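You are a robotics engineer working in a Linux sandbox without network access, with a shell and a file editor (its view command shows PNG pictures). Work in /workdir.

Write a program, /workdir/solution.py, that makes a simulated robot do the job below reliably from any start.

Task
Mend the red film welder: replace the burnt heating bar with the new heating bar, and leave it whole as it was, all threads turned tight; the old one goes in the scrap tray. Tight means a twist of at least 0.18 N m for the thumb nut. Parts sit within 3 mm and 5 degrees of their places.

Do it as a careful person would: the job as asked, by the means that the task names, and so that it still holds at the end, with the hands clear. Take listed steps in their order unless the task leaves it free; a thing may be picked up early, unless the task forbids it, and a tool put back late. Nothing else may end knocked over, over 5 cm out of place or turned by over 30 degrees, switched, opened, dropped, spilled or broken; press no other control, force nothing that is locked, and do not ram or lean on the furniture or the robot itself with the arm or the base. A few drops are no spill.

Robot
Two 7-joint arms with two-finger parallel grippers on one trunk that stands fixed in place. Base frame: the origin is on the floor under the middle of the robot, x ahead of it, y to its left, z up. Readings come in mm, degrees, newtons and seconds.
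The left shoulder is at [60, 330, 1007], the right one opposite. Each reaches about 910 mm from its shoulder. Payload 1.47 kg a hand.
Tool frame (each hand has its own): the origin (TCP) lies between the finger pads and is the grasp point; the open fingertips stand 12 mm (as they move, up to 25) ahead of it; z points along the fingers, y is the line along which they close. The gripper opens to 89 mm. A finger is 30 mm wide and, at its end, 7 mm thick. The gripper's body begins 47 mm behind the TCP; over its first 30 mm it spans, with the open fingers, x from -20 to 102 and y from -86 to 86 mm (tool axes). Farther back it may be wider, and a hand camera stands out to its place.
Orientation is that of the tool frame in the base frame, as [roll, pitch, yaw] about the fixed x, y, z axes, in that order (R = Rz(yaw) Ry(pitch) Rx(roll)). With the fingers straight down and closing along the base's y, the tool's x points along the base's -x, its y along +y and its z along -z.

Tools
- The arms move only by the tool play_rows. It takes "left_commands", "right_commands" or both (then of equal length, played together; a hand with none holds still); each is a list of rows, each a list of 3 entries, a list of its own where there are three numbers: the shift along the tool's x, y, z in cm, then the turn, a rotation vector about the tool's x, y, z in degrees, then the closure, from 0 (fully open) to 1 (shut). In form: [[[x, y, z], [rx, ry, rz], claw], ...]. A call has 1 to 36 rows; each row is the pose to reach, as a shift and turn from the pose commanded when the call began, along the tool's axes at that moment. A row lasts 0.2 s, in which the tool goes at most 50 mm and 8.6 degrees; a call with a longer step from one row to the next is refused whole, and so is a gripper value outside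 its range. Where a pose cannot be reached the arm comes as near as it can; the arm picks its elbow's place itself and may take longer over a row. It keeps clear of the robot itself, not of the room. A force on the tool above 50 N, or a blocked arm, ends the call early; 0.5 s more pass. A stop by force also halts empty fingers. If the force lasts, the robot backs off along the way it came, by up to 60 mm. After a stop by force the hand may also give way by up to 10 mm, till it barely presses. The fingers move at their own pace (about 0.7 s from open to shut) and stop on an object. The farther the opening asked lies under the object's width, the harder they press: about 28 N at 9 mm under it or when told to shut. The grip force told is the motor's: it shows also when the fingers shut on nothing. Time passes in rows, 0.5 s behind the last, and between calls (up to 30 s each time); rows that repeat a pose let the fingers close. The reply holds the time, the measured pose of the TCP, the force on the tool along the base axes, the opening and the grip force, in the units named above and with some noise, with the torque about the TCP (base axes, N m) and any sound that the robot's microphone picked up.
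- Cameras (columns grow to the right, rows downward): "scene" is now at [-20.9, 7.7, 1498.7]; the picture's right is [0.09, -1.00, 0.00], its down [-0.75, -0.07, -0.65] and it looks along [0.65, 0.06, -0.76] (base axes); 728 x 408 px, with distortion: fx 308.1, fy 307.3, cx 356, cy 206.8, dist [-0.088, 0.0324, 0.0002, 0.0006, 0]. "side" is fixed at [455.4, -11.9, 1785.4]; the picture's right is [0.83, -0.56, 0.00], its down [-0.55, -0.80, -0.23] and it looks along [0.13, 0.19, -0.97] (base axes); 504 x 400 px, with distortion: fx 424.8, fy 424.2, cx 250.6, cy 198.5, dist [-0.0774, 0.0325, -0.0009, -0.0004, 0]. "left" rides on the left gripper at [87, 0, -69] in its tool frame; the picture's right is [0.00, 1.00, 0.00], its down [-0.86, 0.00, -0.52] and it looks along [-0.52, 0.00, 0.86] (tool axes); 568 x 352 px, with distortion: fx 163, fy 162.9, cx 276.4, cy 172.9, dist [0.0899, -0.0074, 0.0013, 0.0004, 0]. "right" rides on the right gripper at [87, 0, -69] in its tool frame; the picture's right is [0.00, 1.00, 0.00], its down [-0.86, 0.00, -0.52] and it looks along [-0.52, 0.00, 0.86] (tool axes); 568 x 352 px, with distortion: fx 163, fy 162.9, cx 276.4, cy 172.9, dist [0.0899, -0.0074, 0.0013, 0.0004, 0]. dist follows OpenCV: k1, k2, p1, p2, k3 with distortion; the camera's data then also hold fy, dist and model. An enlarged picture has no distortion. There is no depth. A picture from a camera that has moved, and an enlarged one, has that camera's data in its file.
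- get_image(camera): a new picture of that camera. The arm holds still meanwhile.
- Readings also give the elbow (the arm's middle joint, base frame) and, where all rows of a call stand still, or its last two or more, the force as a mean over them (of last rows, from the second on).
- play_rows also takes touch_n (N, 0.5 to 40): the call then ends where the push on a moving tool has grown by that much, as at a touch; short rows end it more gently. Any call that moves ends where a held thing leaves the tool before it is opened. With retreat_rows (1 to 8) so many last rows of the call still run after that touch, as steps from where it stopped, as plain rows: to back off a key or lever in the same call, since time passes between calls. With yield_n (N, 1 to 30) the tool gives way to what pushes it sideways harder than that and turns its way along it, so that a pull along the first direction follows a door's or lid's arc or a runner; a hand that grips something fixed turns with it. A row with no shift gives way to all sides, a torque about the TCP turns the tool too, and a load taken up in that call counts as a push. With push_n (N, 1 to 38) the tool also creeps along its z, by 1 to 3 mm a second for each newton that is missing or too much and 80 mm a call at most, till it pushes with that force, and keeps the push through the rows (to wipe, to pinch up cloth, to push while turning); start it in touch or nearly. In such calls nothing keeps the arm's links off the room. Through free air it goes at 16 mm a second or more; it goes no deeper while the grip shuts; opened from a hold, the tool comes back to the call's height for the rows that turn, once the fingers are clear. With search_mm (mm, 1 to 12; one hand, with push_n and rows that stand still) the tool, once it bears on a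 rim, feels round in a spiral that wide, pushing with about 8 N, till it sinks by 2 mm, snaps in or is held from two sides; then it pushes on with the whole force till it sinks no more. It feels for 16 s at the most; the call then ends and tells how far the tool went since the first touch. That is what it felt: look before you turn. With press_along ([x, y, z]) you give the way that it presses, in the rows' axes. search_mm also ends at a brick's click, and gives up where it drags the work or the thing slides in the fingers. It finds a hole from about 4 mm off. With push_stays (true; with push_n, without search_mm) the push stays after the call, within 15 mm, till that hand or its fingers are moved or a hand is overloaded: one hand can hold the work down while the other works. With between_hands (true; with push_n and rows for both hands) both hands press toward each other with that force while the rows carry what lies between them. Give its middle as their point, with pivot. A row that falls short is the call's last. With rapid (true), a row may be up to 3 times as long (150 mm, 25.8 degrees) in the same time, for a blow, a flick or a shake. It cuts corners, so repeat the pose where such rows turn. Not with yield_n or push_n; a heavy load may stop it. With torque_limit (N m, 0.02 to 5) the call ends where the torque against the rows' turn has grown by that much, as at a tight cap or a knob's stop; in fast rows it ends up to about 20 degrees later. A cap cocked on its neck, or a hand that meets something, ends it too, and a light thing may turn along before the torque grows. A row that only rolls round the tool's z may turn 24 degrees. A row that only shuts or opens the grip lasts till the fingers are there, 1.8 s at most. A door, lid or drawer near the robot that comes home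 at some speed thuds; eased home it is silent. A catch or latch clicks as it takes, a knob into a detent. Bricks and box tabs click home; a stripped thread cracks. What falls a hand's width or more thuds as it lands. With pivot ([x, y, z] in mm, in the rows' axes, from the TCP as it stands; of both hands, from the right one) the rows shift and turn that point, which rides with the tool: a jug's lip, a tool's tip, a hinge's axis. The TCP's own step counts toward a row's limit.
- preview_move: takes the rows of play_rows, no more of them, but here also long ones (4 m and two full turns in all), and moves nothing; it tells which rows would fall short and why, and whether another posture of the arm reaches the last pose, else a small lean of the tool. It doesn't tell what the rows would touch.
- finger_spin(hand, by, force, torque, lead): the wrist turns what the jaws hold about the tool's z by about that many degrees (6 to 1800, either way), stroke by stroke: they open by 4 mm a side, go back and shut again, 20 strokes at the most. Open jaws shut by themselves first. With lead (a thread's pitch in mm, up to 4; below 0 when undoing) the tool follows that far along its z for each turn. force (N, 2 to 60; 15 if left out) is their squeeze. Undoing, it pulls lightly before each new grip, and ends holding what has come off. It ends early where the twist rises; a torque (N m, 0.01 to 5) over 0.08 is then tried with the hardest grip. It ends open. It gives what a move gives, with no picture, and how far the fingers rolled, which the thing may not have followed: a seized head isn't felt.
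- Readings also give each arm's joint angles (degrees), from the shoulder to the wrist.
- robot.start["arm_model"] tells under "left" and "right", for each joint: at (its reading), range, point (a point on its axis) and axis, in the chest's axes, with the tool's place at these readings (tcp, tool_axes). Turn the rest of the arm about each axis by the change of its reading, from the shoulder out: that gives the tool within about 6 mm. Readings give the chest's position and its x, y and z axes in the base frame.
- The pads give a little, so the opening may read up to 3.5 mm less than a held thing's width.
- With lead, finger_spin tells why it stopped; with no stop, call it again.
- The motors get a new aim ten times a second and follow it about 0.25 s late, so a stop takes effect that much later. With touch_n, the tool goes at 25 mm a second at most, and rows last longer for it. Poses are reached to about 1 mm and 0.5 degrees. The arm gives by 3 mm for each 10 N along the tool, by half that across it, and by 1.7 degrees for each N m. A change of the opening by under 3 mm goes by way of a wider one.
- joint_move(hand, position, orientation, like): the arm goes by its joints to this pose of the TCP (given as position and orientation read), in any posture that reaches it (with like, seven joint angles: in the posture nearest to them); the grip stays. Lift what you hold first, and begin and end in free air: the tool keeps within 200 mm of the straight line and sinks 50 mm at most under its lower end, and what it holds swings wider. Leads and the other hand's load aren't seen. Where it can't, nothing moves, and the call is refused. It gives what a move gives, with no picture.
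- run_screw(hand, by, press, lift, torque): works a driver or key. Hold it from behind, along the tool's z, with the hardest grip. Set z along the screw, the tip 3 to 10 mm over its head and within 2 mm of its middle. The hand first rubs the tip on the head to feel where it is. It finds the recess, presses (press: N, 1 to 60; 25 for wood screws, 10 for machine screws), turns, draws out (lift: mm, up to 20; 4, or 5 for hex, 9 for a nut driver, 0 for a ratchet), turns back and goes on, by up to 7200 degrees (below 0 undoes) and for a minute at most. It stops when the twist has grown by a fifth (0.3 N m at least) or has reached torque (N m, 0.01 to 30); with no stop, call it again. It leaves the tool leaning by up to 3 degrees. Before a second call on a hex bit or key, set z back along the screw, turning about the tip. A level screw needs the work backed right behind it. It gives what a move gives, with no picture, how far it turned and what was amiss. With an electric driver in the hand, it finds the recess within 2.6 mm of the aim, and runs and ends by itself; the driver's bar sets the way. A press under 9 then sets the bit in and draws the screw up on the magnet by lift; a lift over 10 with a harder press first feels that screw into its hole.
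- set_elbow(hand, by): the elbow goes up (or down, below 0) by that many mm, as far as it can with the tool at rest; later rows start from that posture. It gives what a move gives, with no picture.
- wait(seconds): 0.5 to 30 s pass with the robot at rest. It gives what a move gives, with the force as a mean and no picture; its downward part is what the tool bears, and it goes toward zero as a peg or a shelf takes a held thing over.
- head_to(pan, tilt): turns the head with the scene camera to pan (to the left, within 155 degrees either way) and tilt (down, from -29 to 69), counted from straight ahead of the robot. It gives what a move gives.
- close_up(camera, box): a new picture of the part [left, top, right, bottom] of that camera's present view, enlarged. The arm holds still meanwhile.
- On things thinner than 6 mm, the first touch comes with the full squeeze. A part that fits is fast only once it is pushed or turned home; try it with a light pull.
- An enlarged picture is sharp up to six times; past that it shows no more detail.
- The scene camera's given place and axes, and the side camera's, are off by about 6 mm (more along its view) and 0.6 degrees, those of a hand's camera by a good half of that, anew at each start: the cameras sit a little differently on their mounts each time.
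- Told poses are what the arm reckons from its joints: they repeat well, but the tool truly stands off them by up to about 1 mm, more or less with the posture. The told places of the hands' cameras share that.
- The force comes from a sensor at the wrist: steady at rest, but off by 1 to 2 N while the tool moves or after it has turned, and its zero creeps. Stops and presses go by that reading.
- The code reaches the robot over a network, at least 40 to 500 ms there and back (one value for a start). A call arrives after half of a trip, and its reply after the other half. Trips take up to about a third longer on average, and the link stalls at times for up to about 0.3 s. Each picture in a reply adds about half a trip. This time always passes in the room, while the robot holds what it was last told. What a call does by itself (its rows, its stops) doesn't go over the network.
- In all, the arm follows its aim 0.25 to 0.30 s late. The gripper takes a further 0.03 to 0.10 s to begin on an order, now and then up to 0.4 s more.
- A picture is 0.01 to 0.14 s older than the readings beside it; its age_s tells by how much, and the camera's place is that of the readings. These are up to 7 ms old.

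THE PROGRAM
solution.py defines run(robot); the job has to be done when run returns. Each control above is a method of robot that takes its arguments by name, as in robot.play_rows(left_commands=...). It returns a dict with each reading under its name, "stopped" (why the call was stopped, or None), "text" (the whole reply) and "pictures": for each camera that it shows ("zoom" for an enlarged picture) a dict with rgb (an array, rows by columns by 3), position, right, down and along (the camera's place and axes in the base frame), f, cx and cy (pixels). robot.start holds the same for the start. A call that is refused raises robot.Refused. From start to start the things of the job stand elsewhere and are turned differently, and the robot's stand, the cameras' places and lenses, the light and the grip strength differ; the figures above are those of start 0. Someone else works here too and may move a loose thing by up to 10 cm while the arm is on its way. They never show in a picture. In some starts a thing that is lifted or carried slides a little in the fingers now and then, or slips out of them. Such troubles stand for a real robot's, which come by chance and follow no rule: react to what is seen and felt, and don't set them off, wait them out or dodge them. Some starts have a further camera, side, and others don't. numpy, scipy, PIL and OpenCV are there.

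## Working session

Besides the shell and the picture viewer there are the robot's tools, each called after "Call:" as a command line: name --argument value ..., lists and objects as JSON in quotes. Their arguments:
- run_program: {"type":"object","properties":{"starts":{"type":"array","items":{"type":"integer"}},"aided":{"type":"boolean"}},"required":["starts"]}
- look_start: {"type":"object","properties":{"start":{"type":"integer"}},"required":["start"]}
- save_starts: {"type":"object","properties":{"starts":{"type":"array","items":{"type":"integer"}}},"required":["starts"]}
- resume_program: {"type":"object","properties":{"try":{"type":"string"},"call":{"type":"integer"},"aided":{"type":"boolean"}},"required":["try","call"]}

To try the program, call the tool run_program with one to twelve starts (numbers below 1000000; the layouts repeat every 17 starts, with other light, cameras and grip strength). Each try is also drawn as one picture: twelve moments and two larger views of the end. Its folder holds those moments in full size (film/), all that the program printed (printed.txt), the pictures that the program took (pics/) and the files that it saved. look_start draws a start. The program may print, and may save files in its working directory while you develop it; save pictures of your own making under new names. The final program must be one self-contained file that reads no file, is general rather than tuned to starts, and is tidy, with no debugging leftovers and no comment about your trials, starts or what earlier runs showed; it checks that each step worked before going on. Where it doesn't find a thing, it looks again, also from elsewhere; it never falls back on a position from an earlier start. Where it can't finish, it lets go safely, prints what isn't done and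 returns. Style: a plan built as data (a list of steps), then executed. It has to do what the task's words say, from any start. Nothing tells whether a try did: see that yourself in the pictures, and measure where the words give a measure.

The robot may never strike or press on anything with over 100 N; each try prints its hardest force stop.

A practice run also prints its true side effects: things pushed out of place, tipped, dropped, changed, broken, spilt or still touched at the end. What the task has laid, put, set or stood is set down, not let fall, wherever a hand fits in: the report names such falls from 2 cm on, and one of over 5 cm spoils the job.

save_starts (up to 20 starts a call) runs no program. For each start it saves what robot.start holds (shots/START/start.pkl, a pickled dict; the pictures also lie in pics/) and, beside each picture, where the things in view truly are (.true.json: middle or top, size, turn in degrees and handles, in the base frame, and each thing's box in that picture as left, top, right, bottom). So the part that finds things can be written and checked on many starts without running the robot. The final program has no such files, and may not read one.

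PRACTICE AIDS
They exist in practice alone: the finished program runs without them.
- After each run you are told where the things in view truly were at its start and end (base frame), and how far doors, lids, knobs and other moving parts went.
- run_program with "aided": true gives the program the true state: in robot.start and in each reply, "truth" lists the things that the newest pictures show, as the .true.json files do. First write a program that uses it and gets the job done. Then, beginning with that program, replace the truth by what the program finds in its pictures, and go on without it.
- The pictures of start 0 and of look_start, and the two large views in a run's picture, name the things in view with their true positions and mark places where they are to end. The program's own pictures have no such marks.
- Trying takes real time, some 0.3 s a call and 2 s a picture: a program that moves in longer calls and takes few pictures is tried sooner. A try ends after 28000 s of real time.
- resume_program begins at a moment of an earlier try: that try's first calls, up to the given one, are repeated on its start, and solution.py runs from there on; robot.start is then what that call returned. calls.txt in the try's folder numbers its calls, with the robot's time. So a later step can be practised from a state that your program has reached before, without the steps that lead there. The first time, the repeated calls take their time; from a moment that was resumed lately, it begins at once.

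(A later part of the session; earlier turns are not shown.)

Call:
run_program --starts '[52,53,54,55,56,60,61,62,63,64,65,66]'

```text
start 52: the program ran to its end; ended at 876 s after 356 calls; force stops 0; side effects: none; picture: runs/029_start52/film.png
truly, at the start (base frame, mm): red film welder middle [623.0, -5.0, 785.0], turned -97.0 degrees; new heating bar middle [714.0, -244.0, 754.0], turned -88.0 degrees; bar cover middle [619.0, -35.0, 796.0], turned -97.0 degrees; thumb nut middle [631.0, 59.0, 807.0], turned -97.0 degrees; thumb nut middle [607.0, -129.0, 807.0], turned -97.0 degrees; burnt heating bar middle [619.0, -35.0, 788.0], turned -97.0 degrees; scrap tray top [559.0, 296.0, 744.0], turned -88.0 degrees; film welder arm middle [646.0, 181.0, 962.0], turned to 112.0 degrees (shut 0.0, open 112.0); scrap tray middle [559.0, 296.0, 752.0], turned -88.0 degrees; welder repair board middle [673.0, 40.0, 740.0], turned -88.0 degrees
truly, at the end (base frame, mm): red film welder middle [622.0, -5.0, 785.0], turned -97.0 degrees; new heating bar middle [618.0, -34.0, 788.0], turned -97.0 degrees; bar cover middle [619.0, -36.0, 796.0], turned -97.0 degrees; thumb nut middle [630.0, 59.0, 807.0], turned -40.0 degrees; thumb nut middle [606.0, -129.0, 807.0], turned -127.0 degrees; burnt heating bar middle [556.0, 296.0, 748.0], turned -89.0 degrees; scrap tray top [559.0, 296.0, 744.0], turned -88.0 degrees; scrap tray middle [559.0, 296.0, 752.0], turned -88.0 degrees
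truly, parts that move: film welder arm turns from 0 (shut) to 112 (open) degrees: 112 at the start, 112 to 112 on the way, 112 at the end
The welder is mended.
t=876

start 53: the program ran to its end; ended at 1009 s after 406 calls; force stops 0; side effects: none; picture: runs/029_start53/film.png
truly, at the start (base frame, mm): red film welder middle [741.0, 171.0, 785.0], turned -76.0 degrees; new heating bar middle [705.0, -103.0, 754.0], turned -92.0 degrees; bar cover middle [748.0, 142.0, 796.0], turned -76.0 degrees; thumb nut middle [726.0, 235.0, 807.0], turned -76.0 degrees; thumb nut middle [770.0, 50.0, 807.0], turned -76.0 degrees; burnt heating bar middle [748.0, 142.0, 788.0], turned -76.0 degrees; scrap tray top [586.0, 445.0, 744.0], turned -92.0 degrees; film welder arm middle [697.0, 354.0, 962.0], turned to 112.0 degrees (shut 0.0, open 112.0); scrap tray middle [586.0, 445.0, 752.0], turned -92.0 degrees
truly, at the end (base frame, mm): red film welder middle [740.0, 171.0, 785.0], turned -76.0 degrees; new heating bar middle [747.0, 141.0, 788.0], turned -76.0 degrees; bar cover middle [748.0, 142.0, 796.0], turned -76.0 degrees; thumb nut middle [725.0, 234.0, 807.0], turned 132.0 degrees; thumb nut middle [770.0, 50.0, 807.0], turned 134.0 degrees; burnt heating bar middle [584.0, 443.0, 748.0], turned 89.0 degrees; scrap tray top [586.0, 445.0, 744.0], turned -92.0 degrees; scrap tray middle [586.0, 445.0, 752.0], turned -92.0 degrees; film welder arm middle [696.0, 354.0, 962.0], turned to 112.0 degrees (shut 0.0, open 112.0)
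truly, parts that move: film welder arm turns from 0 (shut) to 112 (open) degrees: 112 at the start, 112 to 112 on the way, 112 at the end
take off the thumb nut at the hinge: the thumb nut at the hinge slipped out of the fingers
take off the thumb nut at the hinge: the thumb nut at the hinge slipped out of the fingers
The welder is mended.
t=1009

start 54: the program ran to its end; ended at 1011 s after 415 calls; force stops 0; side effects: none; picture: runs/029_start54/film.png
truly, at the start (base frame, mm): red film welder middle [721.0, 186.0, 785.0], turned -79.0 degrees; new heating bar middle [722.0, -192.0, 754.0], turned -89.0 degrees; bar cover middle [727.0, 157.0, 796.0], turned -79.0 degrees; thumb nut middle [709.0, 250.0, 807.0], turned -79.0 degrees; thumb nut middle [744.0, 63.0, 807.0], turned -79.0 degrees; burnt heating bar middle [727.0, 157.0, 788.0], turned -79.0 degrees; scrap tray top [574.0, 350.0, 744.0], turned -89.0 degrees; film welder arm middle [687.0, 371.0, 962.0], turned to 112.0 degrees (shut 0.0, open 112.0); scrap tray middle [574.0, 350.0, 752.0], turned -89.0 degrees; welder repair board middle [685.0, 92.0, 740.0], turned -89.0 degrees
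truly, at the end (base frame, mm): red film welder middle [721.0, 186.0, 785.0], turned -80.0 degrees; new heating bar middle [726.0, 157.0, 788.0], turned -80.0 degrees; bar cover middle [727.0, 157.0, 796.0], turned -79.0 degrees; thumb nut middle [710.0, 250.0, 807.0], turned -49.0 degrees; thumb nut middle [743.0, 63.0, 807.0], turned -51.0 degrees; burnt heating bar middle [572.0, 350.0, 748.0], turned 91.0 degrees; scrap tray top [574.0, 350.0, 744.0], turned -89.0 degrees; film welder arm middle [688.0, 371.0, 962.0], turned to 112.0 degrees (shut 0.0, open 112.0); scrap tray middle [574.0, 350.0, 752.0], turned -89.0 degrees
truly, parts that move: film welder arm turns from 0 (shut) to 112 (open) degrees: 112 at the start, 112 to 112 on the way, 112 at the end
The welder is mended.
t=1011

start 55: the program ran to its end; ended at 1978 s after 787 calls; force stops 0; side effects: none; picture: runs/029_start55/film.png
truly, at the start (base frame, mm): red film welder middle [701.0, -124.0, 785.0], turned -76.0 degrees; new heating bar middle [812.0, -356.0, 754.0], turned -89.0 degrees; bar cover middle [709.0, -153.0, 796.0], turned -76.0 degrees; thumb nut middle [685.0, -61.0, 807.0], turned -76.0 degrees; thumb nut middle [732.0, -245.0, 807.0], turned -76.0 degrees; burnt heating bar middle [709.0, -153.0, 788.0], turned -76.0 degrees; scrap tray top [666.0, 186.0, 744.0], turned -89.0 degrees; film welder arm middle [655.0, 58.0, 962.0], turned to 112.0 degrees (shut 0.0, open 112.0); scrap tray middle [666.0, 186.0, 752.0], turned -89.0 degrees
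truly, at the end (base frame, mm): red film welder middle [701.0, -124.0, 785.0], turned -76.0 degrees; new heating bar middle [812.0, -356.0, 754.0], turned -89.0 degrees; bar cover middle [660.0, -380.0, 754.0], turned -82.0 degrees; thumb nut middle [729.0, -468.0, 747.0], turned 32.0 degrees; thumb nut middle [726.0, -350.0, 747.0], turned -29.0 degrees; burnt heating bar middle [588.0, -192.0, 739.0], turned -72.0 degrees; scrap tray top [666.0, 186.0, 744.0], turned -89.0 degrees
truly, parts that move: film welder arm turns from 0 (shut) to 112 (open) degrees: 112 at the start, 112 to 112 on the way, 112 at the end
put the burnt heating bar in the scrap tray: the burnt heating bar could not be picked up
put the burnt heating bar in the scrap tray: the burnt heating bar could not be picked up
put the burnt heating bar in the scrap tray: the burnt heating bar could not be picked up
put the burnt heating bar in the scrap tray: the burnt heating bar is not to be seen
put the burnt heating bar in the scrap tray: the burnt heating bar is not to be seen
put the burnt heating bar in the scrap tray: the burnt heating bar is not to be seen
Not done: put the burnt heating bar in the scrap tray; fit the new heating bar; fit the bar cover; screw on the thumb nut at the hinge; screw on the outer thumb nut; take the hands clear
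t=1978

start 56: the program ran to its end; ended at 842 s after 356 calls; force stops 0; side effects: none; picture: runs/029_start56/film.png
truly, at the start (base frame, mm): red film welder middle [720.0, 140.0, 785.0], turned -109.0 degrees; new heating bar middle [709.0, -202.0, 754.0], turned -91.0 degrees; bar cover middle [710.0, 111.0, 796.0], turned -109.0 degrees; thumb nut middle [741.0, 201.0, 807.0], turned -109.0 degrees; thumb nut middle [679.0, 22.0, 807.0], turned -109.0 degrees; burnt heating bar middle [710.0, 111.0, 788.0], turned -109.0 degrees; scrap tray top [587.0, 346.0, 744.0], turned -91.0 degrees
truly, at the end (base frame, mm): red film welder middle [720.0, 140.0, 785.0], turned -109.0 degrees; new heating bar middle [709.0, 112.0, 788.0], turned -109.0 degrees; bar cover middle [710.0, 111.0, 796.0], turned -109.0 degrees; thumb nut middle [741.0, 201.0, 807.0], turned -55.0 degrees; thumb nut middle [678.0, 22.0, 807.0], turned -21.0 degrees; burnt heating bar middle [585.0, 346.0, 748.0], turned -92.0 degrees; scrap tray top [587.0, 346.0, 744.0], turned -91.0 degrees; scrap tray middle [587.0, 346.0, 752.0], turned -91.0 degrees
truly, parts that move: film welder arm turns from 0 (shut) to 112 (open) degrees: 112 at the start, 112 to 112 on the way, 112 at the end
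The welder is mended.
t=842

start 60: the program ran to its end; ended at 769 s after 354 calls; force stops 0; side effects: none; picture: runs/029_start60/film.png
truly, at the start (base frame, mm): red film welder middle [467.0, -360.0, 785.0], turned -136.0 degrees; new heating bar middle [409.0, -613.0, 754.0], turned -133.0 degrees; bar cover middle [445.0, -381.0, 796.0], turned -136.0 degrees; thumb nut middle [514.0, -315.0, 807.0], turned -136.0 degrees; thumb nut middle [377.0, -446.0, 807.0], turned -136.0 degrees; burnt heating bar middle [445.0, -381.0, 788.0], turned -136.0 degrees; scrap tray top [706.0, -370.0, 744.0], turned 48.0 degrees; film welder arm middle [603.0, -230.0, 962.0], turned to 112.0 degrees (shut 0.0, open 112.0); welder repair board middle [579.0, -383.0, 740.0], turned -133.0 degrees
truly, at the end (base frame, mm): red film welder middle [466.0, -359.0, 785.0], turned -137.0 degrees; new heating bar middle [445.0, -380.0, 788.0], turned -137.0 degrees; bar cover middle [445.0, -380.0, 796.0], turned -136.0 degrees; thumb nut middle [514.0, -315.0, 807.0], turned -50.0 degrees; thumb nut middle [376.0, -445.0, 807.0], turned -49.0 degrees; burnt heating bar middle [704.0, -368.0, 748.0], turned -133.0 degrees; scrap tray top [706.0, -370.0, 744.0], turned 48.0 degrees; film welder arm middle [603.0, -230.0, 962.0], turned to 112.0 degrees (shut 0.0, open 112.0); welder repair board middle [580.0, -383.0, 740.0], turned -133.0 degrees
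truly, parts that move: film welder arm turns from 0 (shut) to 112 (open) degrees: 112 at the start, 112 to 112 on the way, 112 at the end
The welder is mended.
t=769

start 61: the program ran to its end; ended at 1193 s after 453 calls; force stops 0; side effects: none; picture: runs/029_start61/film.png
truly, at the start (base frame, mm): red film welder middle [723.0, 130.0, 785.0], turned -72.0 degrees; new heating bar middle [691.0, -252.0, 754.0], turned -92.0 degrees; bar cover middle [732.0, 101.0, 796.0], turned -72.0 degrees; thumb nut middle [703.0, 191.0, 807.0], turned -72.0 degrees; thumb nut middle [761.0, 10.0, 807.0], turned -72.0 degrees; burnt heating bar middle [732.0, 101.0, 788.0], turned -72.0 degrees; scrap tray top [573.0, 297.0, 744.0], turned -92.0 degrees; film welder arm middle [666.0, 308.0, 962.0], turned to 112.0 degrees (shut 0.0, open 112.0); scrap tray middle [573.0, 297.0, 752.0], turned -92.0 degrees; welder repair board middle [670.0, 33.0, 740.0], turned -92.0 degrees
truly, at the end (base frame, mm): red film welder middle [722.0, 129.0, 785.0], turned -73.0 degrees; new heating bar middle [731.0, 100.0, 788.0], turned -72.0 degrees; bar cover middle [731.0, 100.0, 796.0], turned -73.0 degrees; thumb nut middle [703.0, 191.0, 807.0], turned -12.0 degrees; thumb nut middle [759.0, 10.0, 807.0], turned -11.0 degrees; burnt heating bar middle [571.0, 297.0, 748.0], turned -93.0 degrees; scrap tray top [573.0, 297.0, 744.0], turned -92.0 degrees; film welder arm middle [666.0, 309.0, 962.0], turned to 112.0 degrees (shut 0.0, open 112.0)
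truly, parts that move: film welder arm turns from 0 (shut) to 112 (open) degrees: 112 at the start, 112 to 112 on the way, 112 at the end
screw on the thumb nut at the hinge: the thumb nut at the hinge slipped out of the fingers
The welder is mended.
t=1193

start 62: the program ran to its end; ended at 1023 s after 424 calls; force stops 0; side effects: none; picture: runs/029_start62/film.png
truly, at the start (base frame, mm): red film welder middle [735.0, 152.0, 785.0], turned -93.0 degrees; new heating bar middle [731.0, -149.0, 754.0], turned -89.0 degrees; bar cover middle [733.0, 122.0, 796.0], turned -93.0 degrees; thumb nut middle [738.0, 217.0, 807.0], turned -93.0 degrees; thumb nut middle [729.0, 27.0, 807.0], turned -93.0 degrees; burnt heating bar middle [733.0, 122.0, 788.0], turned -93.0 degrees; scrap tray top [620.0, 263.0, 744.0], turned 94.0 degrees; scrap tray middle [620.0, 263.0, 752.0], turned 94.0 degrees; film welder arm middle [745.0, 339.0, 962.0], turned to 112.0 degrees (shut 0.0, open 112.0); welder repair board middle [694.0, 136.0, 740.0], turned -89.0 degrees
truly, at the end (base frame, mm): red film welder middle [734.0, 152.0, 785.0], turned -93.0 degrees; new heating bar middle [732.0, 122.0, 788.0], turned -93.0 degrees; bar cover middle [732.0, 122.0, 796.0], turned -93.0 degrees; thumb nut middle [738.0, 217.0, 807.0], turned -95.0 degrees; thumb nut middle [727.0, 27.0, 807.0], turned -38.0 degrees; burnt heating bar middle [617.0, 264.0, 748.0], turned -87.0 degrees; scrap tray top [620.0, 263.0, 744.0], turned 94.0 degrees
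truly, parts that move: film welder arm turns from 0 (shut) to 112 (open) degrees: 112 at the start, 112 to 112 on the way, 112 at the end
take off the outer thumb nut: the outer thumb nut slipped out of the fingers
fit the new heating bar: the new heating bar has to be taken hold of anew
The welder is mended.
t=1023

start 63: the program ran to its end; ended at 824 s after 336 calls; force stops 0; side effects: none; picture: runs/029_start63/film.png
truly, at the start (base frame, mm): red film welder middle [681.0, 67.0, 785.0], turned -87.0 degrees; new heating bar middle [701.0, -273.0, 754.0], turned -92.0 degrees; bar cover middle [682.0, 37.0, 796.0], turned -87.0 degrees; thumb nut middle [677.0, 132.0, 807.0], turned -87.0 degrees; thumb nut middle [688.0, -57.0, 807.0], turned -87.0 degrees; burnt heating bar middle [682.0, 37.0, 788.0], turned -87.0 degrees; scrap tray top [582.0, 275.0, 744.0], turned -92.0 degrees; film welder arm middle [670.0, 255.0, 962.0], turned to 112.0 degrees (shut 0.0, open 112.0); scrap tray middle [582.0, 275.0, 752.0], turned -92.0 degrees; welder repair board middle [679.0, 12.0, 740.0], turned -92.0 degrees
truly, at the end (base frame, mm): red film welder middle [680.0, 67.0, 785.0], turned -87.0 degrees; new heating bar middle [682.0, 37.0, 788.0], turned -87.0 degrees; bar cover middle [681.0, 37.0, 796.0], turned -87.0 degrees; thumb nut middle [677.0, 132.0, 807.0], turned -58.0 degrees; thumb nut middle [687.0, -58.0, 807.0], turned 1.0 degrees; burnt heating bar middle [580.0, 276.0, 748.0], turned -92.0 degrees; scrap tray top [582.0, 275.0, 744.0], turned -92.0 degrees; film welder arm middle [670.0, 255.0, 962.0], turned to 112.0 degrees (shut 0.0, open 112.0)
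truly, parts that move: film welder arm turns from 0 (shut) to 112 (open) degrees: 112 at the start, 112 to 112 on the way, 112 at the end
The welder is mended.
t=824

start 64: the program ran to its end; ended at 769 s after 330 calls; force stops 0; side effects: none; picture: runs/029_start64/film.png
truly, at the start (base frame, mm): red film welder middle [736.0, 215.0, 785.0], turned -96.0 degrees; new heating bar middle [723.0, -97.0, 754.0], turned -90.0 degrees; bar cover middle [733.0, 185.0, 796.0], turned -96.0 degrees; thumb nut middle [744.0, 280.0, 807.0], turned -96.0 degrees; thumb nut middle [723.0, 91.0, 807.0], turned -96.0 degrees; burnt heating bar middle [733.0, 185.0, 788.0], turned -96.0 degrees; scrap tray top [587.0, 447.0, 744.0], turned -90.0 degrees; film welder arm middle [757.0, 402.0, 962.0], turned to 112.0 degrees (shut 0.0, open 112.0); scrap tray middle [587.0, 447.0, 752.0], turned -90.0 degrees
truly, at the end (base frame, mm): red film welder middle [735.0, 215.0, 785.0], turned -96.0 degrees; new heating bar middle [732.0, 186.0, 788.0], turned -97.0 degrees; bar cover middle [732.0, 186.0, 796.0], turned -96.0 degrees; thumb nut middle [743.0, 280.0, 807.0], turned -67.0 degrees; thumb nut middle [721.0, 91.0, 807.0], turned -6.0 degrees; burnt heating bar middle [584.0, 446.0, 748.0], turned 89.0 degrees; scrap tray top [587.0, 448.0, 744.0], turned -90.0 degrees; scrap tray middle [587.0, 448.0, 752.0], turned -90.0 degrees
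truly, parts that move: film welder arm turns from 0 (shut) to 112 (open) degrees: 112 at the start, 112 to 112 on the way, 112 at the end
The welder is mended.
t=769

start 65: the program ran to its end; ended at 597 s after 286 calls; force stops 0; side effects: none; picture: runs/029_start65/film.png
truly, at the start (base frame, mm): red film welder middle [606.0, -76.0, 785.0], turned -97.0 degrees; new heating bar middle [721.0, -317.0, 754.0], turned -89.0 degrees; bar cover middle [603.0, -105.0, 796.0], turned -97.0 degrees; thumb nut middle [614.0, -11.0, 807.0], turned -97.0 degrees; thumb nut middle [591.0, -200.0, 807.0], turned -97.0 degrees; burnt heating bar middle [603.0, -105.0, 788.0], turned -97.0 degrees; scrap tray top [579.0, 226.0, 744.0], turned -89.0 degrees; film welder arm middle [629.0, 111.0, 962.0], turned to 112.0 degrees (shut 0.0, open 112.0); scrap tray middle [579.0, 226.0, 752.0], turned -89.0 degrees
truly, at the end (base frame, mm): red film welder middle [606.0, -76.0, 785.0], turned -97.0 degrees; new heating bar middle [721.0, -317.0, 754.0], turned -89.0 degrees; bar cover middle [716.0, 256.0, 744.0], turned -90.0 degrees; thumb nut middle [554.0, -309.0, 747.0], turned -119.0 degrees; thumb nut middle [694.0, -129.0, 747.0], turned 30.0 degrees; burnt heating bar middle [576.0, 226.0, 748.0], turned -90.0 degrees; scrap tray top [579.0, 226.0, 744.0], turned -89.0 degrees
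truly, parts that move: film welder arm turns from 0 (shut) to 112 (open) degrees: 112 at the start, 112 to 112 on the way, 112 at the end
take off the bar cover: the bar cover slipped out of the fingers
put the burnt heating bar in the scrap tray: the burnt heating bar slipped out of the fingers
put the burnt heating bar in the scrap tray: the scrap tray is not to be seen
put the burnt heating bar in the scrap tray: the scrap tray is not to be seen
put the burnt heating bar in the scrap tray: the scrap tray is not to be seen
put the burnt heating bar in the scrap tray: the scrap tray is not to be seen
put the burnt heating bar in the scrap tray: the scrap tray is not to be seen
Not done: put the burnt heating bar in the scrap tray; fit the new heating bar; fit the bar cover; screw on the thumb nut at the hinge; screw on the outer thumb nut; take the hands clear
t=597

start 66: the program ran to its end; ended at 478 s after 208 calls; force stops 0; side effects: none; picture: runs/029_start66/film.png
truly, at the start (base frame, mm): red film welder middle [710.0, 158.0, 785.0], turned -87.0 degrees; new heating bar middle [710.0, -133.0, 754.0], turned -88.0 degrees; bar cover middle [712.0, 128.0, 796.0], turned -87.0 degrees; thumb nut middle [707.0, 223.0, 807.0], turned -87.0 degrees; thumb nut middle [717.0, 33.0, 807.0], turned -87.0 degrees; burnt heating bar middle [712.0, 128.0, 788.0], turned -87.0 degrees; scrap tray top [554.0, 406.0, 744.0], turned -88.0 degrees; film welder arm middle [700.0, 345.0, 962.0], turned to 112.0 degrees (shut 0.0, open 112.0); scrap tray middle [554.0, 406.0, 752.0], turned -88.0 degrees; welder repair board middle [669.0, 150.0, 740.0], turned -88.0 degrees
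truly, at the end (base frame, mm): red film welder middle [710.0, 158.0, 785.0], turned -87.0 degrees; new heating bar middle [710.0, -133.0, 754.0], turned -88.0 degrees; bar cover middle [588.0, 115.0, 744.0], turned -88.0 degrees; thumb nut middle [538.0, -35.0, 747.0], turned -28.0 degrees; thumb nut middle [676.0, 508.0, 747.0], turned 2.0 degrees; burnt heating bar middle [552.0, 405.0, 748.0], turned 92.0 degrees; scrap tray top [554.0, 406.0, 744.0], turned -88.0 degrees; scrap tray middle [554.0, 406.0, 752.0], turned -88.0 degrees; film welder arm middle [700.0, 345.0, 962.0], turned to 112.0 degrees (shut 0.0, open 112.0)
truly, parts that move: film welder arm turns from 0 (shut) to 112 (open) degrees: 112 at the start, 112 to 112 on the way, 112 at the end
take off the outer thumb nut: the outer thumb nut slipped out of the fingers
put the burnt heating bar in the scrap tray: the scrap tray is not to be seen
put the burnt heating bar in the scrap tray: the scrap tray is not to be seen
put the burnt heating bar in the scrap tray: the scrap tray is not to be seen
put the burnt heating bar in the scrap tray: the scrap tray is not to be seen
put the burnt heating bar in the scrap tray: the scrap tray is not to be seen
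put the burnt heating bar in the scrap tray: the scrap tray is not to be seen
Not done: put the burnt heating bar in the scrap tray; fit the new heating bar; fit the bar cover; screw on the thumb nut at the hinge; screw on the outer thumb nut; take the hands clear
t=478
```

```bash
cd /workdir && grep -n "find_tray\|locate_tray\|> scrap" runs/029_start66/trace.txt | cut -c1-170 | head -30; echo; grep -n "find_tray\|locate_tray\|> scrap" runs/029_start65/trace.txt | cut -c1-170 | head -24; for s in 52 53 54 55 56 60 61 62 63 64; do echo $s $(grep "find_tray" runs/029_start$s/trace.txt | sed 's/.* s\([0-9.]*\)\/\([0-9.]*\)).*/\1\/\2/' | head -12); done
```

```text
11:    5.0     #4 find_tray [., [674.31 142.11   0.  ], 450] -> Fit([565.77 400.17   0.  ] y91.6 t0.0 s0.87/1.00) 
251:  412.5 > scrap [burnt heating bar]
252:  412.5   > locate_tray [left]
254:  414.7     #26 find_tray [., [552.98 407.86   0.  ], 140] -> Fit([550.6  404.39   0.  ] y91.8 t0.0 s0.78/1.00) 
297:  449.0   > locate_tray [left]
299:  451.7     #31 find_tray [., [550.6  404.39   0.  ], 140] -> Fit([550.45 404.36   0.  ] y91.7 t0.0 s0.59/1.00) 
301:  453.1     #32 find_tray [., [550.6  404.39   0.  ], 140] -> Fit([551.85 403.96   0.  ] y91.9 t0.0 s0.56/1.00) 
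303:  454.4     #33 find_tray [., [550.6  404.39   0.  ], 140] -> Fit([551.05 403.9    0.  ] y91.7 t0.0 s0.57/1.00) 
304:  454.4   ! locate_tray the scrap tray is not to be seen
308:  454.4 > scrap [burnt heating bar]
309:  454.4   > locate_tray [left]
311:  455.8     #34 find_tray [., [550.6  404.39   0.  ], 140] -> Fit([550.78 404.24   0.  ] y91.7 t0.0 s0.59/1.00) 
313:  457.1     #35 find_tray [., [550.6  404.39   0.  ], 140] -> Fit([551.79 404.32   0.  ] y91.7 t0.0 s0.56/1.00) 
315:  458.6     #36 find_tray [., [550.6  404.39   0.  ], 140] -> Fit([551.15 404.36   0.  ] y91.9 t0.0 s0.57/1.00) 
316:  458.6   ! locate_tray the scrap tray is not to be seen
320:  458.6 > scrap [burnt heating bar]
321:  458.6   > locate_tray [left]
323:  460.1     #37 find_tray [., [550.6  404.39   0.  ], 140] -> Fit([550.68 403.99   0.  ] y91.8 t0.0 s0.58/1.00) 
325:  461.5     #38 find_tray [., [550.6  404.39   0.  ], 140] -> Fit([551.87 404.3    0.  ] y91.8 t0.0 s0.56/1.00) 
327:  462.8     #39 find_tray [., [550.6  404.39   0.  ], 140] -> Fit([551.35 404.52   0.  ] y91.8 t0.0 s0.57/1.00) 
328:  462.8   ! locate_tray the scrap tray is not to be seen
332:  462.8 > scrap [burnt heating bar]
333:  462.8   > locate_tray [left]
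335:  464.2     #40 find_tray [., [550.6  404.39   0.  ], 140] -> Fit([551.04 404.12   0.  ] y91.8 t0.0 s0.58/1.00) 
337:  465.6     #41 find_tray [., [550.6  404.39   0.  ], 140] -> Fit([551.96 403.52   0.  ] y92.1 t0.0 s0.57/1.00) 
339:  467.2     #42 find_tray [., [550.6  404.39   0.  ], 140] -> Fit([551.23 404.4    0.  ] y91.9 t0.0 s0.57/1.00) 
340:  467.2   ! locate_tray the scrap tray is not to be seen
344:  467.2 > scrap [burnt heating bar]
345:  467.2   > locate_tray [left]
347:  468.6     #43 find_tray [., [550.6  404.39   0.  ], 140] -> Fit([550.79 404.32   0.  ] y91.7 t0.0 s0.58/1.00) 

11:    6.7     #4 find_tray [., [677.11 -37.     0.  ], 450] -> Fit([579.45 218.8    0.  ] y89.7 t0.0 s0.84/1.00) 
268:  381.7 > scrap [burnt heating bar]
269:  381.7   > locate_tray [left]
271:  391.5     #38 find_tray [., [586.6  225.75   0.  ], 140] -> Fit([577.55 226.68   0.  ] y90.2 t0.0 s0.78/1.00) 
296:  409.6 > scrap [burnt heating bar]
308:  418.4   > locate_tray [left]
311:  431.3     #42 find_tray [., [577.55 226.68   0.  ], 140] -> Fit([577.32 226.38   0.  ] y90.3 t0.0 s0.81/1.00) 
354:  464.4   > locate_tray [left]
356:  467.1     #47 find_tray [., [577.32 226.38   0.  ], 140] -> Fit([577.1  226.86   0.  ] y90.3 t0.0 s0.60/1.00) 
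358:  468.8     #48 find_tray [., [577.32 226.38   0.  ], 140] -> Fit([578.13 228.88   0.  ] y90.2 t0.0 s0.56/1.00) 
360:  470.4     #49 find_tray [., [577.32 226.38   0.  ], 140] -> Fit([577.9 226.7   0. ] y90.4 t0.0 s0.59/1.00) 
361:  470.4   ! locate_tray the scrap tray is not to be seen
365:  470.4 > scrap [burnt heating bar]
366:  470.4   > locate_tray [left]
368:  471.9     #50 find_tray [., [577.32 226.38   0.  ], 140] -> Fit([577.12 226.46   0.  ] y90.3 t0.0 s0.60/1.00) 
413:  503.1   > locate_tray [left]
415:  505.9     #55 find_tray [., [577.12 226.46   0.  ], 140] -> Fit([577.32 226.37   0.  ] y90.5 t0.0 s0.60/1.00) 
417:  507.5     #56 find_tray [., [577.12 226.46   0.  ], 140] -> Fit([578.22 227.14   0.  ] y90.3 t0.0 s0.56/1.00) 
419:  509.1     #57 find_tray [., [577.12 226.46   0.  ], 140] -> Fit([578.05 226.38   0.  ] y90.5 t0.0 s0.59/1.00) 
420:  509.1   ! locate_tray the scrap tray is not to be seen
424:  509.1 > scrap [burnt heating bar]
425:  509.1   > locate_tray [left]
427:  510.7     #58 find_tray [., [577.12 226.46   0.  ], 140] -> Fit([577.46 226.53   0.  ] y90.4 t0.0 s0.60/1.00) 
472:  542.6   > locate_tray [left]
52 0.81/1.00 0.83/1.00 0.65/1.00
53 0.86/1.00 0.80/1.00 0.62/1.00
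54 0.85/1.00 0.84/1.00 0.67/1.00
55 0.87/1.00 0.83/1.00 0.83/1.00 0.84/1.00 0.84/1.00
56 0.80/1.00 0.88/1.00 0.70/1.00
60 0.62/1.00 0.85/1.00 0.65/1.00
61 0.84/1.00 0.87/1.00 0.66/1.00
62 0.88/1.00 0.78/1.00 0.61/1.00
63 0.87/1.00 0.87/1.00 0.69/1.00
64 0.84/1.00 0.80/1.00 0.64/1.00
```

```bash
cd /workdir && sed -n 1,330p dev/p2_vision.py
```

```text
# ---------------------------------------------------------------- pictures

def tip_depth(gap):
    """How far the fingertips stand ahead of the TCP: they swing on links of 54 mm."""
    return TIP - 54 + math.sqrt(54 ** 2 - (gap / 2 - 9) ** 2)


def hand_hulls(gap):
    """Corner points (tool frame) of the convex pieces of the hand that its own camera sees."""
    tip, y = tip_depth(gap), gap / 2
    pieces = [[(x, s * 55, z) for x in (-22, 22) for s in (-1, 1) for z in (-45, -70)]]
    for s in (-1, 1):
        pieces.append([(x, s * (y + out), tip + z) for x in (-16, 16) for out, z in ((0, 0.5), (8, 0.5), (9, -20), (0, -42))])
        pieces.append([(x, s * (y + out), tip + z) for x in (-14, 14) for out, z in ((4, -16), (16, -16), (28, -36), (4, -45))])
        pieces.append([(x, s * out, z) for x in (-14, 14)
                       for out, z in ((y + 6, tip - 40), (y + 28, tip - 34), (y + 46, -56), (30, -70), (12, -50))])
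    return [np.array(piece, float) for piece in pieces]


class View:
    """A picture with its camera's geometry, corrected by a fix (mm and degrees, in the camera's axes)."""

    def __init__(self, picture, fix=np.zeros(6)):
        self.picture, self.rgb = picture, picture['rgb']
        self.focal = np.array([picture['f'], picture.get('fy', picture['f'])])
        self.middle = np.array([picture['cx'], picture['cy']])
        self.distortion = np.array(picture.get('dist', np.zeros(5)), float)
        self.told_position = np.array(picture['position'], float)
        self.told_axes = np.column_stack([picture['right'], picture['down'], picture['along']])
        self.position, self.axes = self.corrected(fix)
        self.free = np.ones(self.rgb.shape[:2], np.uint8)
        self._tones = None

    def hide(self, corners):
        """Leave out what lies behind a convex thing."""
        local = (corners - self.position) @ self.axes
        pixels = self.pixels(local[:, :2] / np.maximum(local[:, 2:], 5))
        cv2.fillConvexPoly(self.free, cv2.convexHull(np.clip(pixels, -2e4, 2e4).astype(np.int32)), 0)

    def keep(self, corners):
        """Leave out all but a convex thing."""
        free, self.free = self.free, np.ones_like(self.free)
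        self.hide(corners)
        self.free = free * (1 - self.free)

    def box_round(self, points):
        """The part of the picture that holds the points, for a close-up."""
        size = np.array(self.rgb.shape[1::-1])
        pixels = np.clip(self.project(points), 0, size)
        low, high = pixels.min(axis=0), pixels.max(axis=0)
        half = size / 2 * np.clip(((high - low + 4) / size).max(), 1 / 6, 1)
        middle = np.clip((low + high) / 2, half, size - half)
        return [int(value) for value in np.round([*(middle - half), *(middle + half)])]

    def corrected(self, fix):
        return (self.told_position + self.told_axes @ fix[:3],
                self.told_axes @ Rotation.from_rotvec(fix[3:], degrees=True).as_matrix())

    @property
    def tones(self):
        """The picture on a scale on which an edge counts about alike in light and in shade."""
        if self._tones is None:
            self._tones = np.log(cv2.GaussianBlur(self.rgb.astype(np.float32), (0, 0), 0.8) + 40)
        return self._tones

    def pixels(self, slopes):
        x, y = slopes[..., 0], slopes[..., 1]
        k1, k2, p1, p2, k3 = self.distortion
        r2 = np.minimum(x * x + y * y, 6.0)
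        radial = 1 + r2 * (k1 + r2 * (k2 + r2 * k3))
        bent = np.stack([x * radial + 2 * p1 * x * y + p2 * (r2 + 2 * x * x),
                         y * radial + p1 * (r2 + 2 * y * y) + 2 * p2 * x * y], axis=-1)
        return bent * self.focal + self.middle

    def project(self, points, fix=None):
        position, axes = (self.position, self.axes) if fix is None else self.corrected(fix)
        local = (points - position) @ axes
        return np.where(local[..., 2:] > 5, self.pixels(local[..., :2] / np.maximum(local[..., 2:], 5)), -1e4)

    def sample(self, image, pixels):
        pixels = np.asarray(pixels, np.float32)
        grid = pixels if pixels.ndim == 3 else pixels[None]
        values = cv2.remap(image, grid[..., 0], grid[..., 1], cv2.INTER_LINEAR)
        return values if pixels.ndim == 3 else values[0]

    def shows(self, pixels):
        return self.sample(self.free * np.uint8(255), pixels) == 255

    def scale_at(self, point):
        """Pixels for each mm, square to the line of sight."""
        return self.focal[0] / max(20.0, (point - self.position) @ self.axes[:, 2])


class Map:
    """A view redrawn as seen from straight above a level plane (or square to any plane)."""

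    def __init__(self, view, centre, half_size, grain, axes=np.eye(3)):
        self.centre, self.grain, self.axes = centre, grain, axes
        count = np.ceil(np.broadcast_to(half_size, 2) / grain).astype(int)
        self.origin = centre - axes[:, :2] @ (count * grain)
        cells = np.stack(np.meshgrid(np.arange(2 * count[0] + 1), np.arange(2 * count[1] + 1)), axis=-1)
        self.points = self.place(cells)
        pixels = view.project(self.points)
        blur = 0.4 * grain * view.scale_at(centre)
        self.tones = view.sample(cv2.GaussianBlur(view.tones, (0, 0), blur) if blur > 0.6 else view.tones, pixels)
        self.rgb = np.exp(self.tones) - 40
        self.valid = ndimage.binary_erosion(view.shows(pixels), iterations=2, border_value=1)

    def place(self, cells):
        return self.origin + (np.asarray(cells) * self.grain) @ self.axes[:, :2].T

    def near(self, within):
        return np.linalg.norm(self.points - self.centre, axis=-1) <= within

    def mean(self, values, where):
        where = where & self.valid
        return values[where].sum() / max(where.sum(), 1)

    def standing_out(self, colour, size):
        """How much more of a colour (a mix of the tones) each cell has than is usual within so many mm."""
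        tone = self.tones @ np.array(colour, np.float32)
        tone = np.where(self.valid, tone - np.median(tone[self.valid]), 0)
        usual = cv2.medianBlur(np.clip(128 + 100 * tone, 0, 255).astype(np.uint8), int(size / self.grain) | 1)
        return tone - (usual - 128.0) / 100


BINS = 12


def edge_maps(tones, valid, full):
    """For each of BINS directions: how surely an edge square to it runs through each cell (0 to 1)."""
    dx, dy = (cv2.Sobel(tones, cv2.CV_32F, *order, scale=1 / 8) for order in ((1, 0), (0, 1)))
    xx, yy, xy = (dx * dx).sum(-1), (dy * dy).sum(-1), (dx * dy).sum(-1)
    direction = 0.5 * np.arctan2(2 * xy, xx - yy)
    power = np.hypot(xx - yy, 2 * xy)
    strength = power / (power + full ** 2) * valid
    return [(strength * np.cos(direction - math.pi * k / BINS) ** 8).astype(np.float32) for k in range(BINS)]


@dataclass
class Outline:
    """Points on a thing's edges in its own frame, with the edges' directions and weights."""
    points: np.ndarray
    tangents: np.ndarray
    weights: np.ndarray

    def __add__(self, other):
        return Outline(np.vstack([self.points, other.points]), np.vstack([self.tangents, other.tangents]),
                       np.append(self.weights, other.weights))

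    @property
    def radius(self):
        return np.linalg.norm(self.points, axis=1).max()

    def on(self, frame):
        return Outline(frame.place(self.points), self.tangents @ frame.axes.T, self.weights)

    def only(self, chosen):
        return Outline(self.points[chosen], self.tangents[chosen], self.weights[chosen])

    def shown(self, eye):
        """Which points are not hidden from the eye by the thing itself."""
        return np.ones(len(self.points), bool)

    def flattened(self, eye):
        """As it looks from the eye, drawn on its plane z = 0."""
        here, ahead = (eye + (points - eye) * eye[2] / (eye[2] - points[:, 2:])
                       for points in (self.points, self.points + self.tangents))
        return Outline(here, ahead - here, self.weights)


def ring(radius, count, weight=1.0):
    angles = np.arange(count) * 360 / count
    return Outline(np.array([radius * unit(a) for a in angles]),
                   np.array([unit(a + 90) for a in angles]), np.full(count, weight))


def polyline(corners, spacing, weight=1.0):
    corners = np.array([(x, y, 0.0) for x, y in corners])
    points, tangents = [], []
    for a, b in zip(corners, corners[1:]):
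        length = np.linalg.norm(b - a)
        count = max(2, round(length / spacing))
        points += [a + (b - a) * (k + 1) / (count + 1) for k in range(count)]
        tangents += [(b - a) / length] * count
    return Outline(np.array(points), np.array(tangents), np.full(len(points), weight))


def rectangle(length, width, spacing, weight=1.0):
    return polyline(np.array([(1, 1), (-1, 1), (-1, -1), (1, -1), (1, 1)]) * [length / 2, width / 2], spacing, weight)


@dataclass
class Wire(Outline):
    """All the edges of a solid, each with the outward normals of the two faces that meet there."""
    faces: np.ndarray

    @property
    def levers(self):
        """The shifts and turns that each move its edges by about a mm."""
        return np.append(np.ones(3), [57.3 / np.linalg.norm(np.cross(self.points, axis), axis=1).max() for axis in np.eye(3)])

    def shown(self, eye):
        facing = np.einsum('...j,mkj->...mk', eye, self.faces) > np.einsum('mj,mkj->mk', self.points, self.faces)
        blunt = np.abs(np.sum(self.faces[:, 0] * self.faces[:, 1], axis=1) - 0.75) < 0.2
        return facing.any(axis=-1) & ~(blunt & facing.all(axis=-1))


def prism(corners, height, on_top, below):
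    """An upright prism, with further edges that show from above and from below. Its frame lies in the top face."""
    corners = np.array([(x, y, 0.0) for x, y in corners])
    sides = np.roll(corners, -1, axis=0) - corners
    normals = np.cross(sides, UP) / np.linalg.norm(sides, axis=1, keepdims=True)
    pieces = [(on_top, UP, UP), (below, -UP, -UP)]
    for corner, side, normal, before in zip(corners, sides, normals, np.roll(normals, 1, axis=0)):
        count = round(1.2 * np.linalg.norm(side) ** 0.5)
        shares = 0.5 - 0.5 * np.cos((np.arange(count) + 1) * math.pi / (count + 1))
        edge = Outline(corner + np.outer(shares, side), np.tile(side / np.linalg.norm(side), (count, 1)), np.ones(count))
        upright = Outline(corner - np.outer([0.3, 0.7], UP * height), np.array([UP, UP]), np.full(2, 0.5))
        pieces += [(edge, UP, normal), (edge.on(level((0, 0), 0, -height)), -UP, normal), (upright, before, normal)]
    whole = sum((piece for piece, _, _ in pieces[1:]), on_top)
    faces = [(first, second) for piece, first, second in pieces for _ in piece.points]
    return Wire(whole.points, whole.tangents, whole.weights, np.array(faces))


def match_outline(chart, outline, angles, within, spread, full, count, apart):
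    """The best places of a flat outline within so many mm of a map's middle."""
    pad = int(outline.radius / chart.grain) + 2
    edges = [np.pad(cv2.GaussianBlur(edge, (0, 0), spread), pad) for edge in edge_maps(chart.tones, chart.valid, full)]
    rows, columns = chart.valid.shape
    best, best_angle = np.zeros((rows, columns), np.float32), np.zeros((rows, columns), np.float32)
    for angle in angles:
        turn = yaw_matrix(angle)
        offsets = np.round(outline.points @ turn.T / chart.grain).astype(int) + pad
        bins = [round((bearing(t) + 90) * BINS / 180) % BINS for t in outline.tangents @ turn.T]
        total = np.zeros((rows, columns), np.float32)
        for (x, y, _), k, weight in zip(offsets, bins, outline.weights / outline.weights.sum()):
            total += np.float32(weight) * edges[k][y:y + rows, x:x + columns]
        best_angle[total > best] = angle
        best = np.maximum(best, total)
    best *= chart.near(within)
    found = []
    for _ in range(count):
        row, column = np.unravel_index(best.argmax(), best.shape)
        found.append(Fit(chart.place([column, row]), chart.axes @ yaw_matrix(best_angle[row, column]), best[row, column]))
        cv2.circle(best, (int(column), int(row)), int(apart / chart.grain), 0, -1)
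    return found


def find_edges(view, outline, fit, reach):
    """For each visible point of the outline, the strongest edge within reach (mm) across it."""
    points = fit.place(outline.points)
    pixels = view.project(points)
    along = view.project(points + 0.2 * outline.tangents @ fit.axes.T) - pixels
    along /= np.maximum(np.linalg.norm(along, axis=1, keepdims=True), 1e-9)
    across = along[:, ::-1] * [1, -1]
    scales = np.array([view.scale_at(point) for point in points])
    steps = np.linspace(-1, 1, 41)[None] * np.maximum(reach * scales, 1.8)[:, None]
    line = pixels[:, None] + steps[..., None] * across[:, None]
    rise = 0.0
    for aside in (-1.5, 0.0, 1.5):
        shifted = line + aside * along[:, None]
        rise = rise + (view.sample(view.tones, shifted + 0.7 * across[:, None])
                       - view.sample(view.tones, shifted - 0.7 * across[:, None])) / 3
    strength = np.linalg.norm(rise, axis=-1)
    liked = strength * np.exp(-0.8 * np.linspace(-1, 1, 41) ** 2)
    peaks = (strength[:, 1:-1] >= strength[:, :-2]) & (strength[:, 1:-1] >= strength[:, 2:])
    best = np.argmax(liked[:, 1:-1] * peaks, axis=1) + 1
    index = np.arange(len(points))
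    inside = (view.shows(line[:, 0]) | view.shows(line[:, -1])) & outline.shown(fit.local(view.position))
    inside &= view.shows(pixels) & (pixels.min(axis=1) > 4) & ((view.rgb.shape[1::-1] - pixels).min(axis=1) > 5)
    power = strength[index, best] * peaks[index, best - 1]
    return line[index, best], across, scales, inside * power ** 2 / (power ** 2 + 0.04 ** 2), inside


def fit_outline(views, outline, fit, freedom, reaches=(1.5, 0.8, 0.5)):
    """Move an outline onto the edges in the views.

    freedom: how far it may be expected to be off, along (mm) and about (degrees) its own axes.
    """
    freedom, change = np.maximum(freedom, 1e-3), np.zeros(6)

    def misses(by):
        points = fit.moved(by).place(outline.points)
        return np.concatenate([((view.project(points) - edge[0]) * edge[1]).sum(axis=1) / edge[2]
                               for view, edge in zip(views, edges)])

    for reach in reaches:
        edges = [find_edges(view, outline, fit.moved(change), reach) for view in views]
        sure = np.concatenate([edge[3] for edge in edges])
        weights = np.tile(outline.weights, len(views))
        noise = np.concatenate([np.maximum(0.3 * reach, 0.35 / edge[2]) for edge in edges])
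        miss = misses(change)
        slopes = np.column_stack([(misses(change + 0.01 * e) - miss) / 0.01 for e in np.eye(6)])
        step = np.zeros(6)
        for _ in range(8):
            trust = sure * weights / noise ** 2 / (1 + ((miss + slopes @ step) / noise) ** 2) ** 2
            step = -np.linalg.solve(slopes.T @ (slopes * trust[:, None]) + np.diag(freedom ** -2.0),
                                    slopes.T @ (trust * miss) + change / freedom ** 2)
        change = change + step
    result = fit.moved(change)
    inside = np.concatenate([edge[4] for edge in edges])
    agree = sure * (np.abs(misses(change)) < 1.5 * noise)
    result.support = float((agree * weights).sum() / max((inside * weights).sum(), 1e-6))
    result.seen = float(outline.weights @ np.any([edge[4] for edge in edges], axis=0) / outline.weights.sum())
    return result


class EdgeField:
    """How near the places of a view are to edges of each direction, blurred by so many mm at some spot."""
    UNSEEN = 0.3

    def __init__(self, view, spot, blur):
        self.view, self.shrink = view, min(1.0, 2.5 / blur / view.scale_at(spot))
        tones, free = (cv2.resize(image, None, fx=self.shrink, fy=self.shrink, interpolation=cv2.INTER_AREA)
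                       for image in (view.tones, view.free))
        reach = blur * self.shrink * view.scale_at(spot)
        disc = cv2.getStructuringElement(cv2.MORPH_ELLIPSE, (int(reach) | 1,) * 2)
        maps = [cv2.GaussianBlur(cv2.dilate(edge, disc), (0, 0), 0.6 * reach) for edge in edge_maps(tones, free, 0.03)]
        self.maps = np.pad(np.where(free, maps, self.UNSEEN), ((0, 0), (1, 1), (1, 1)), constant_values=self.UNSEEN)

    def agreement(self, wire, positions, axes):
        """For each of many poses: how well the edges that show lie on those of the view."""
        shown = wire.shown(np.einsum('nj,nji->ni', self.view.position - positions, axes))
        pose, point = np.nonzero(shown)
        points = positions[pose] + np.einsum('nij,nj->ni', axes[pose], wire.points[point])
        pixels = self.view.project(points)
        along = self.view.project(points + np.einsum('nij,nj->ni', axes[pose], wire.tangents[point])) - pixels
```

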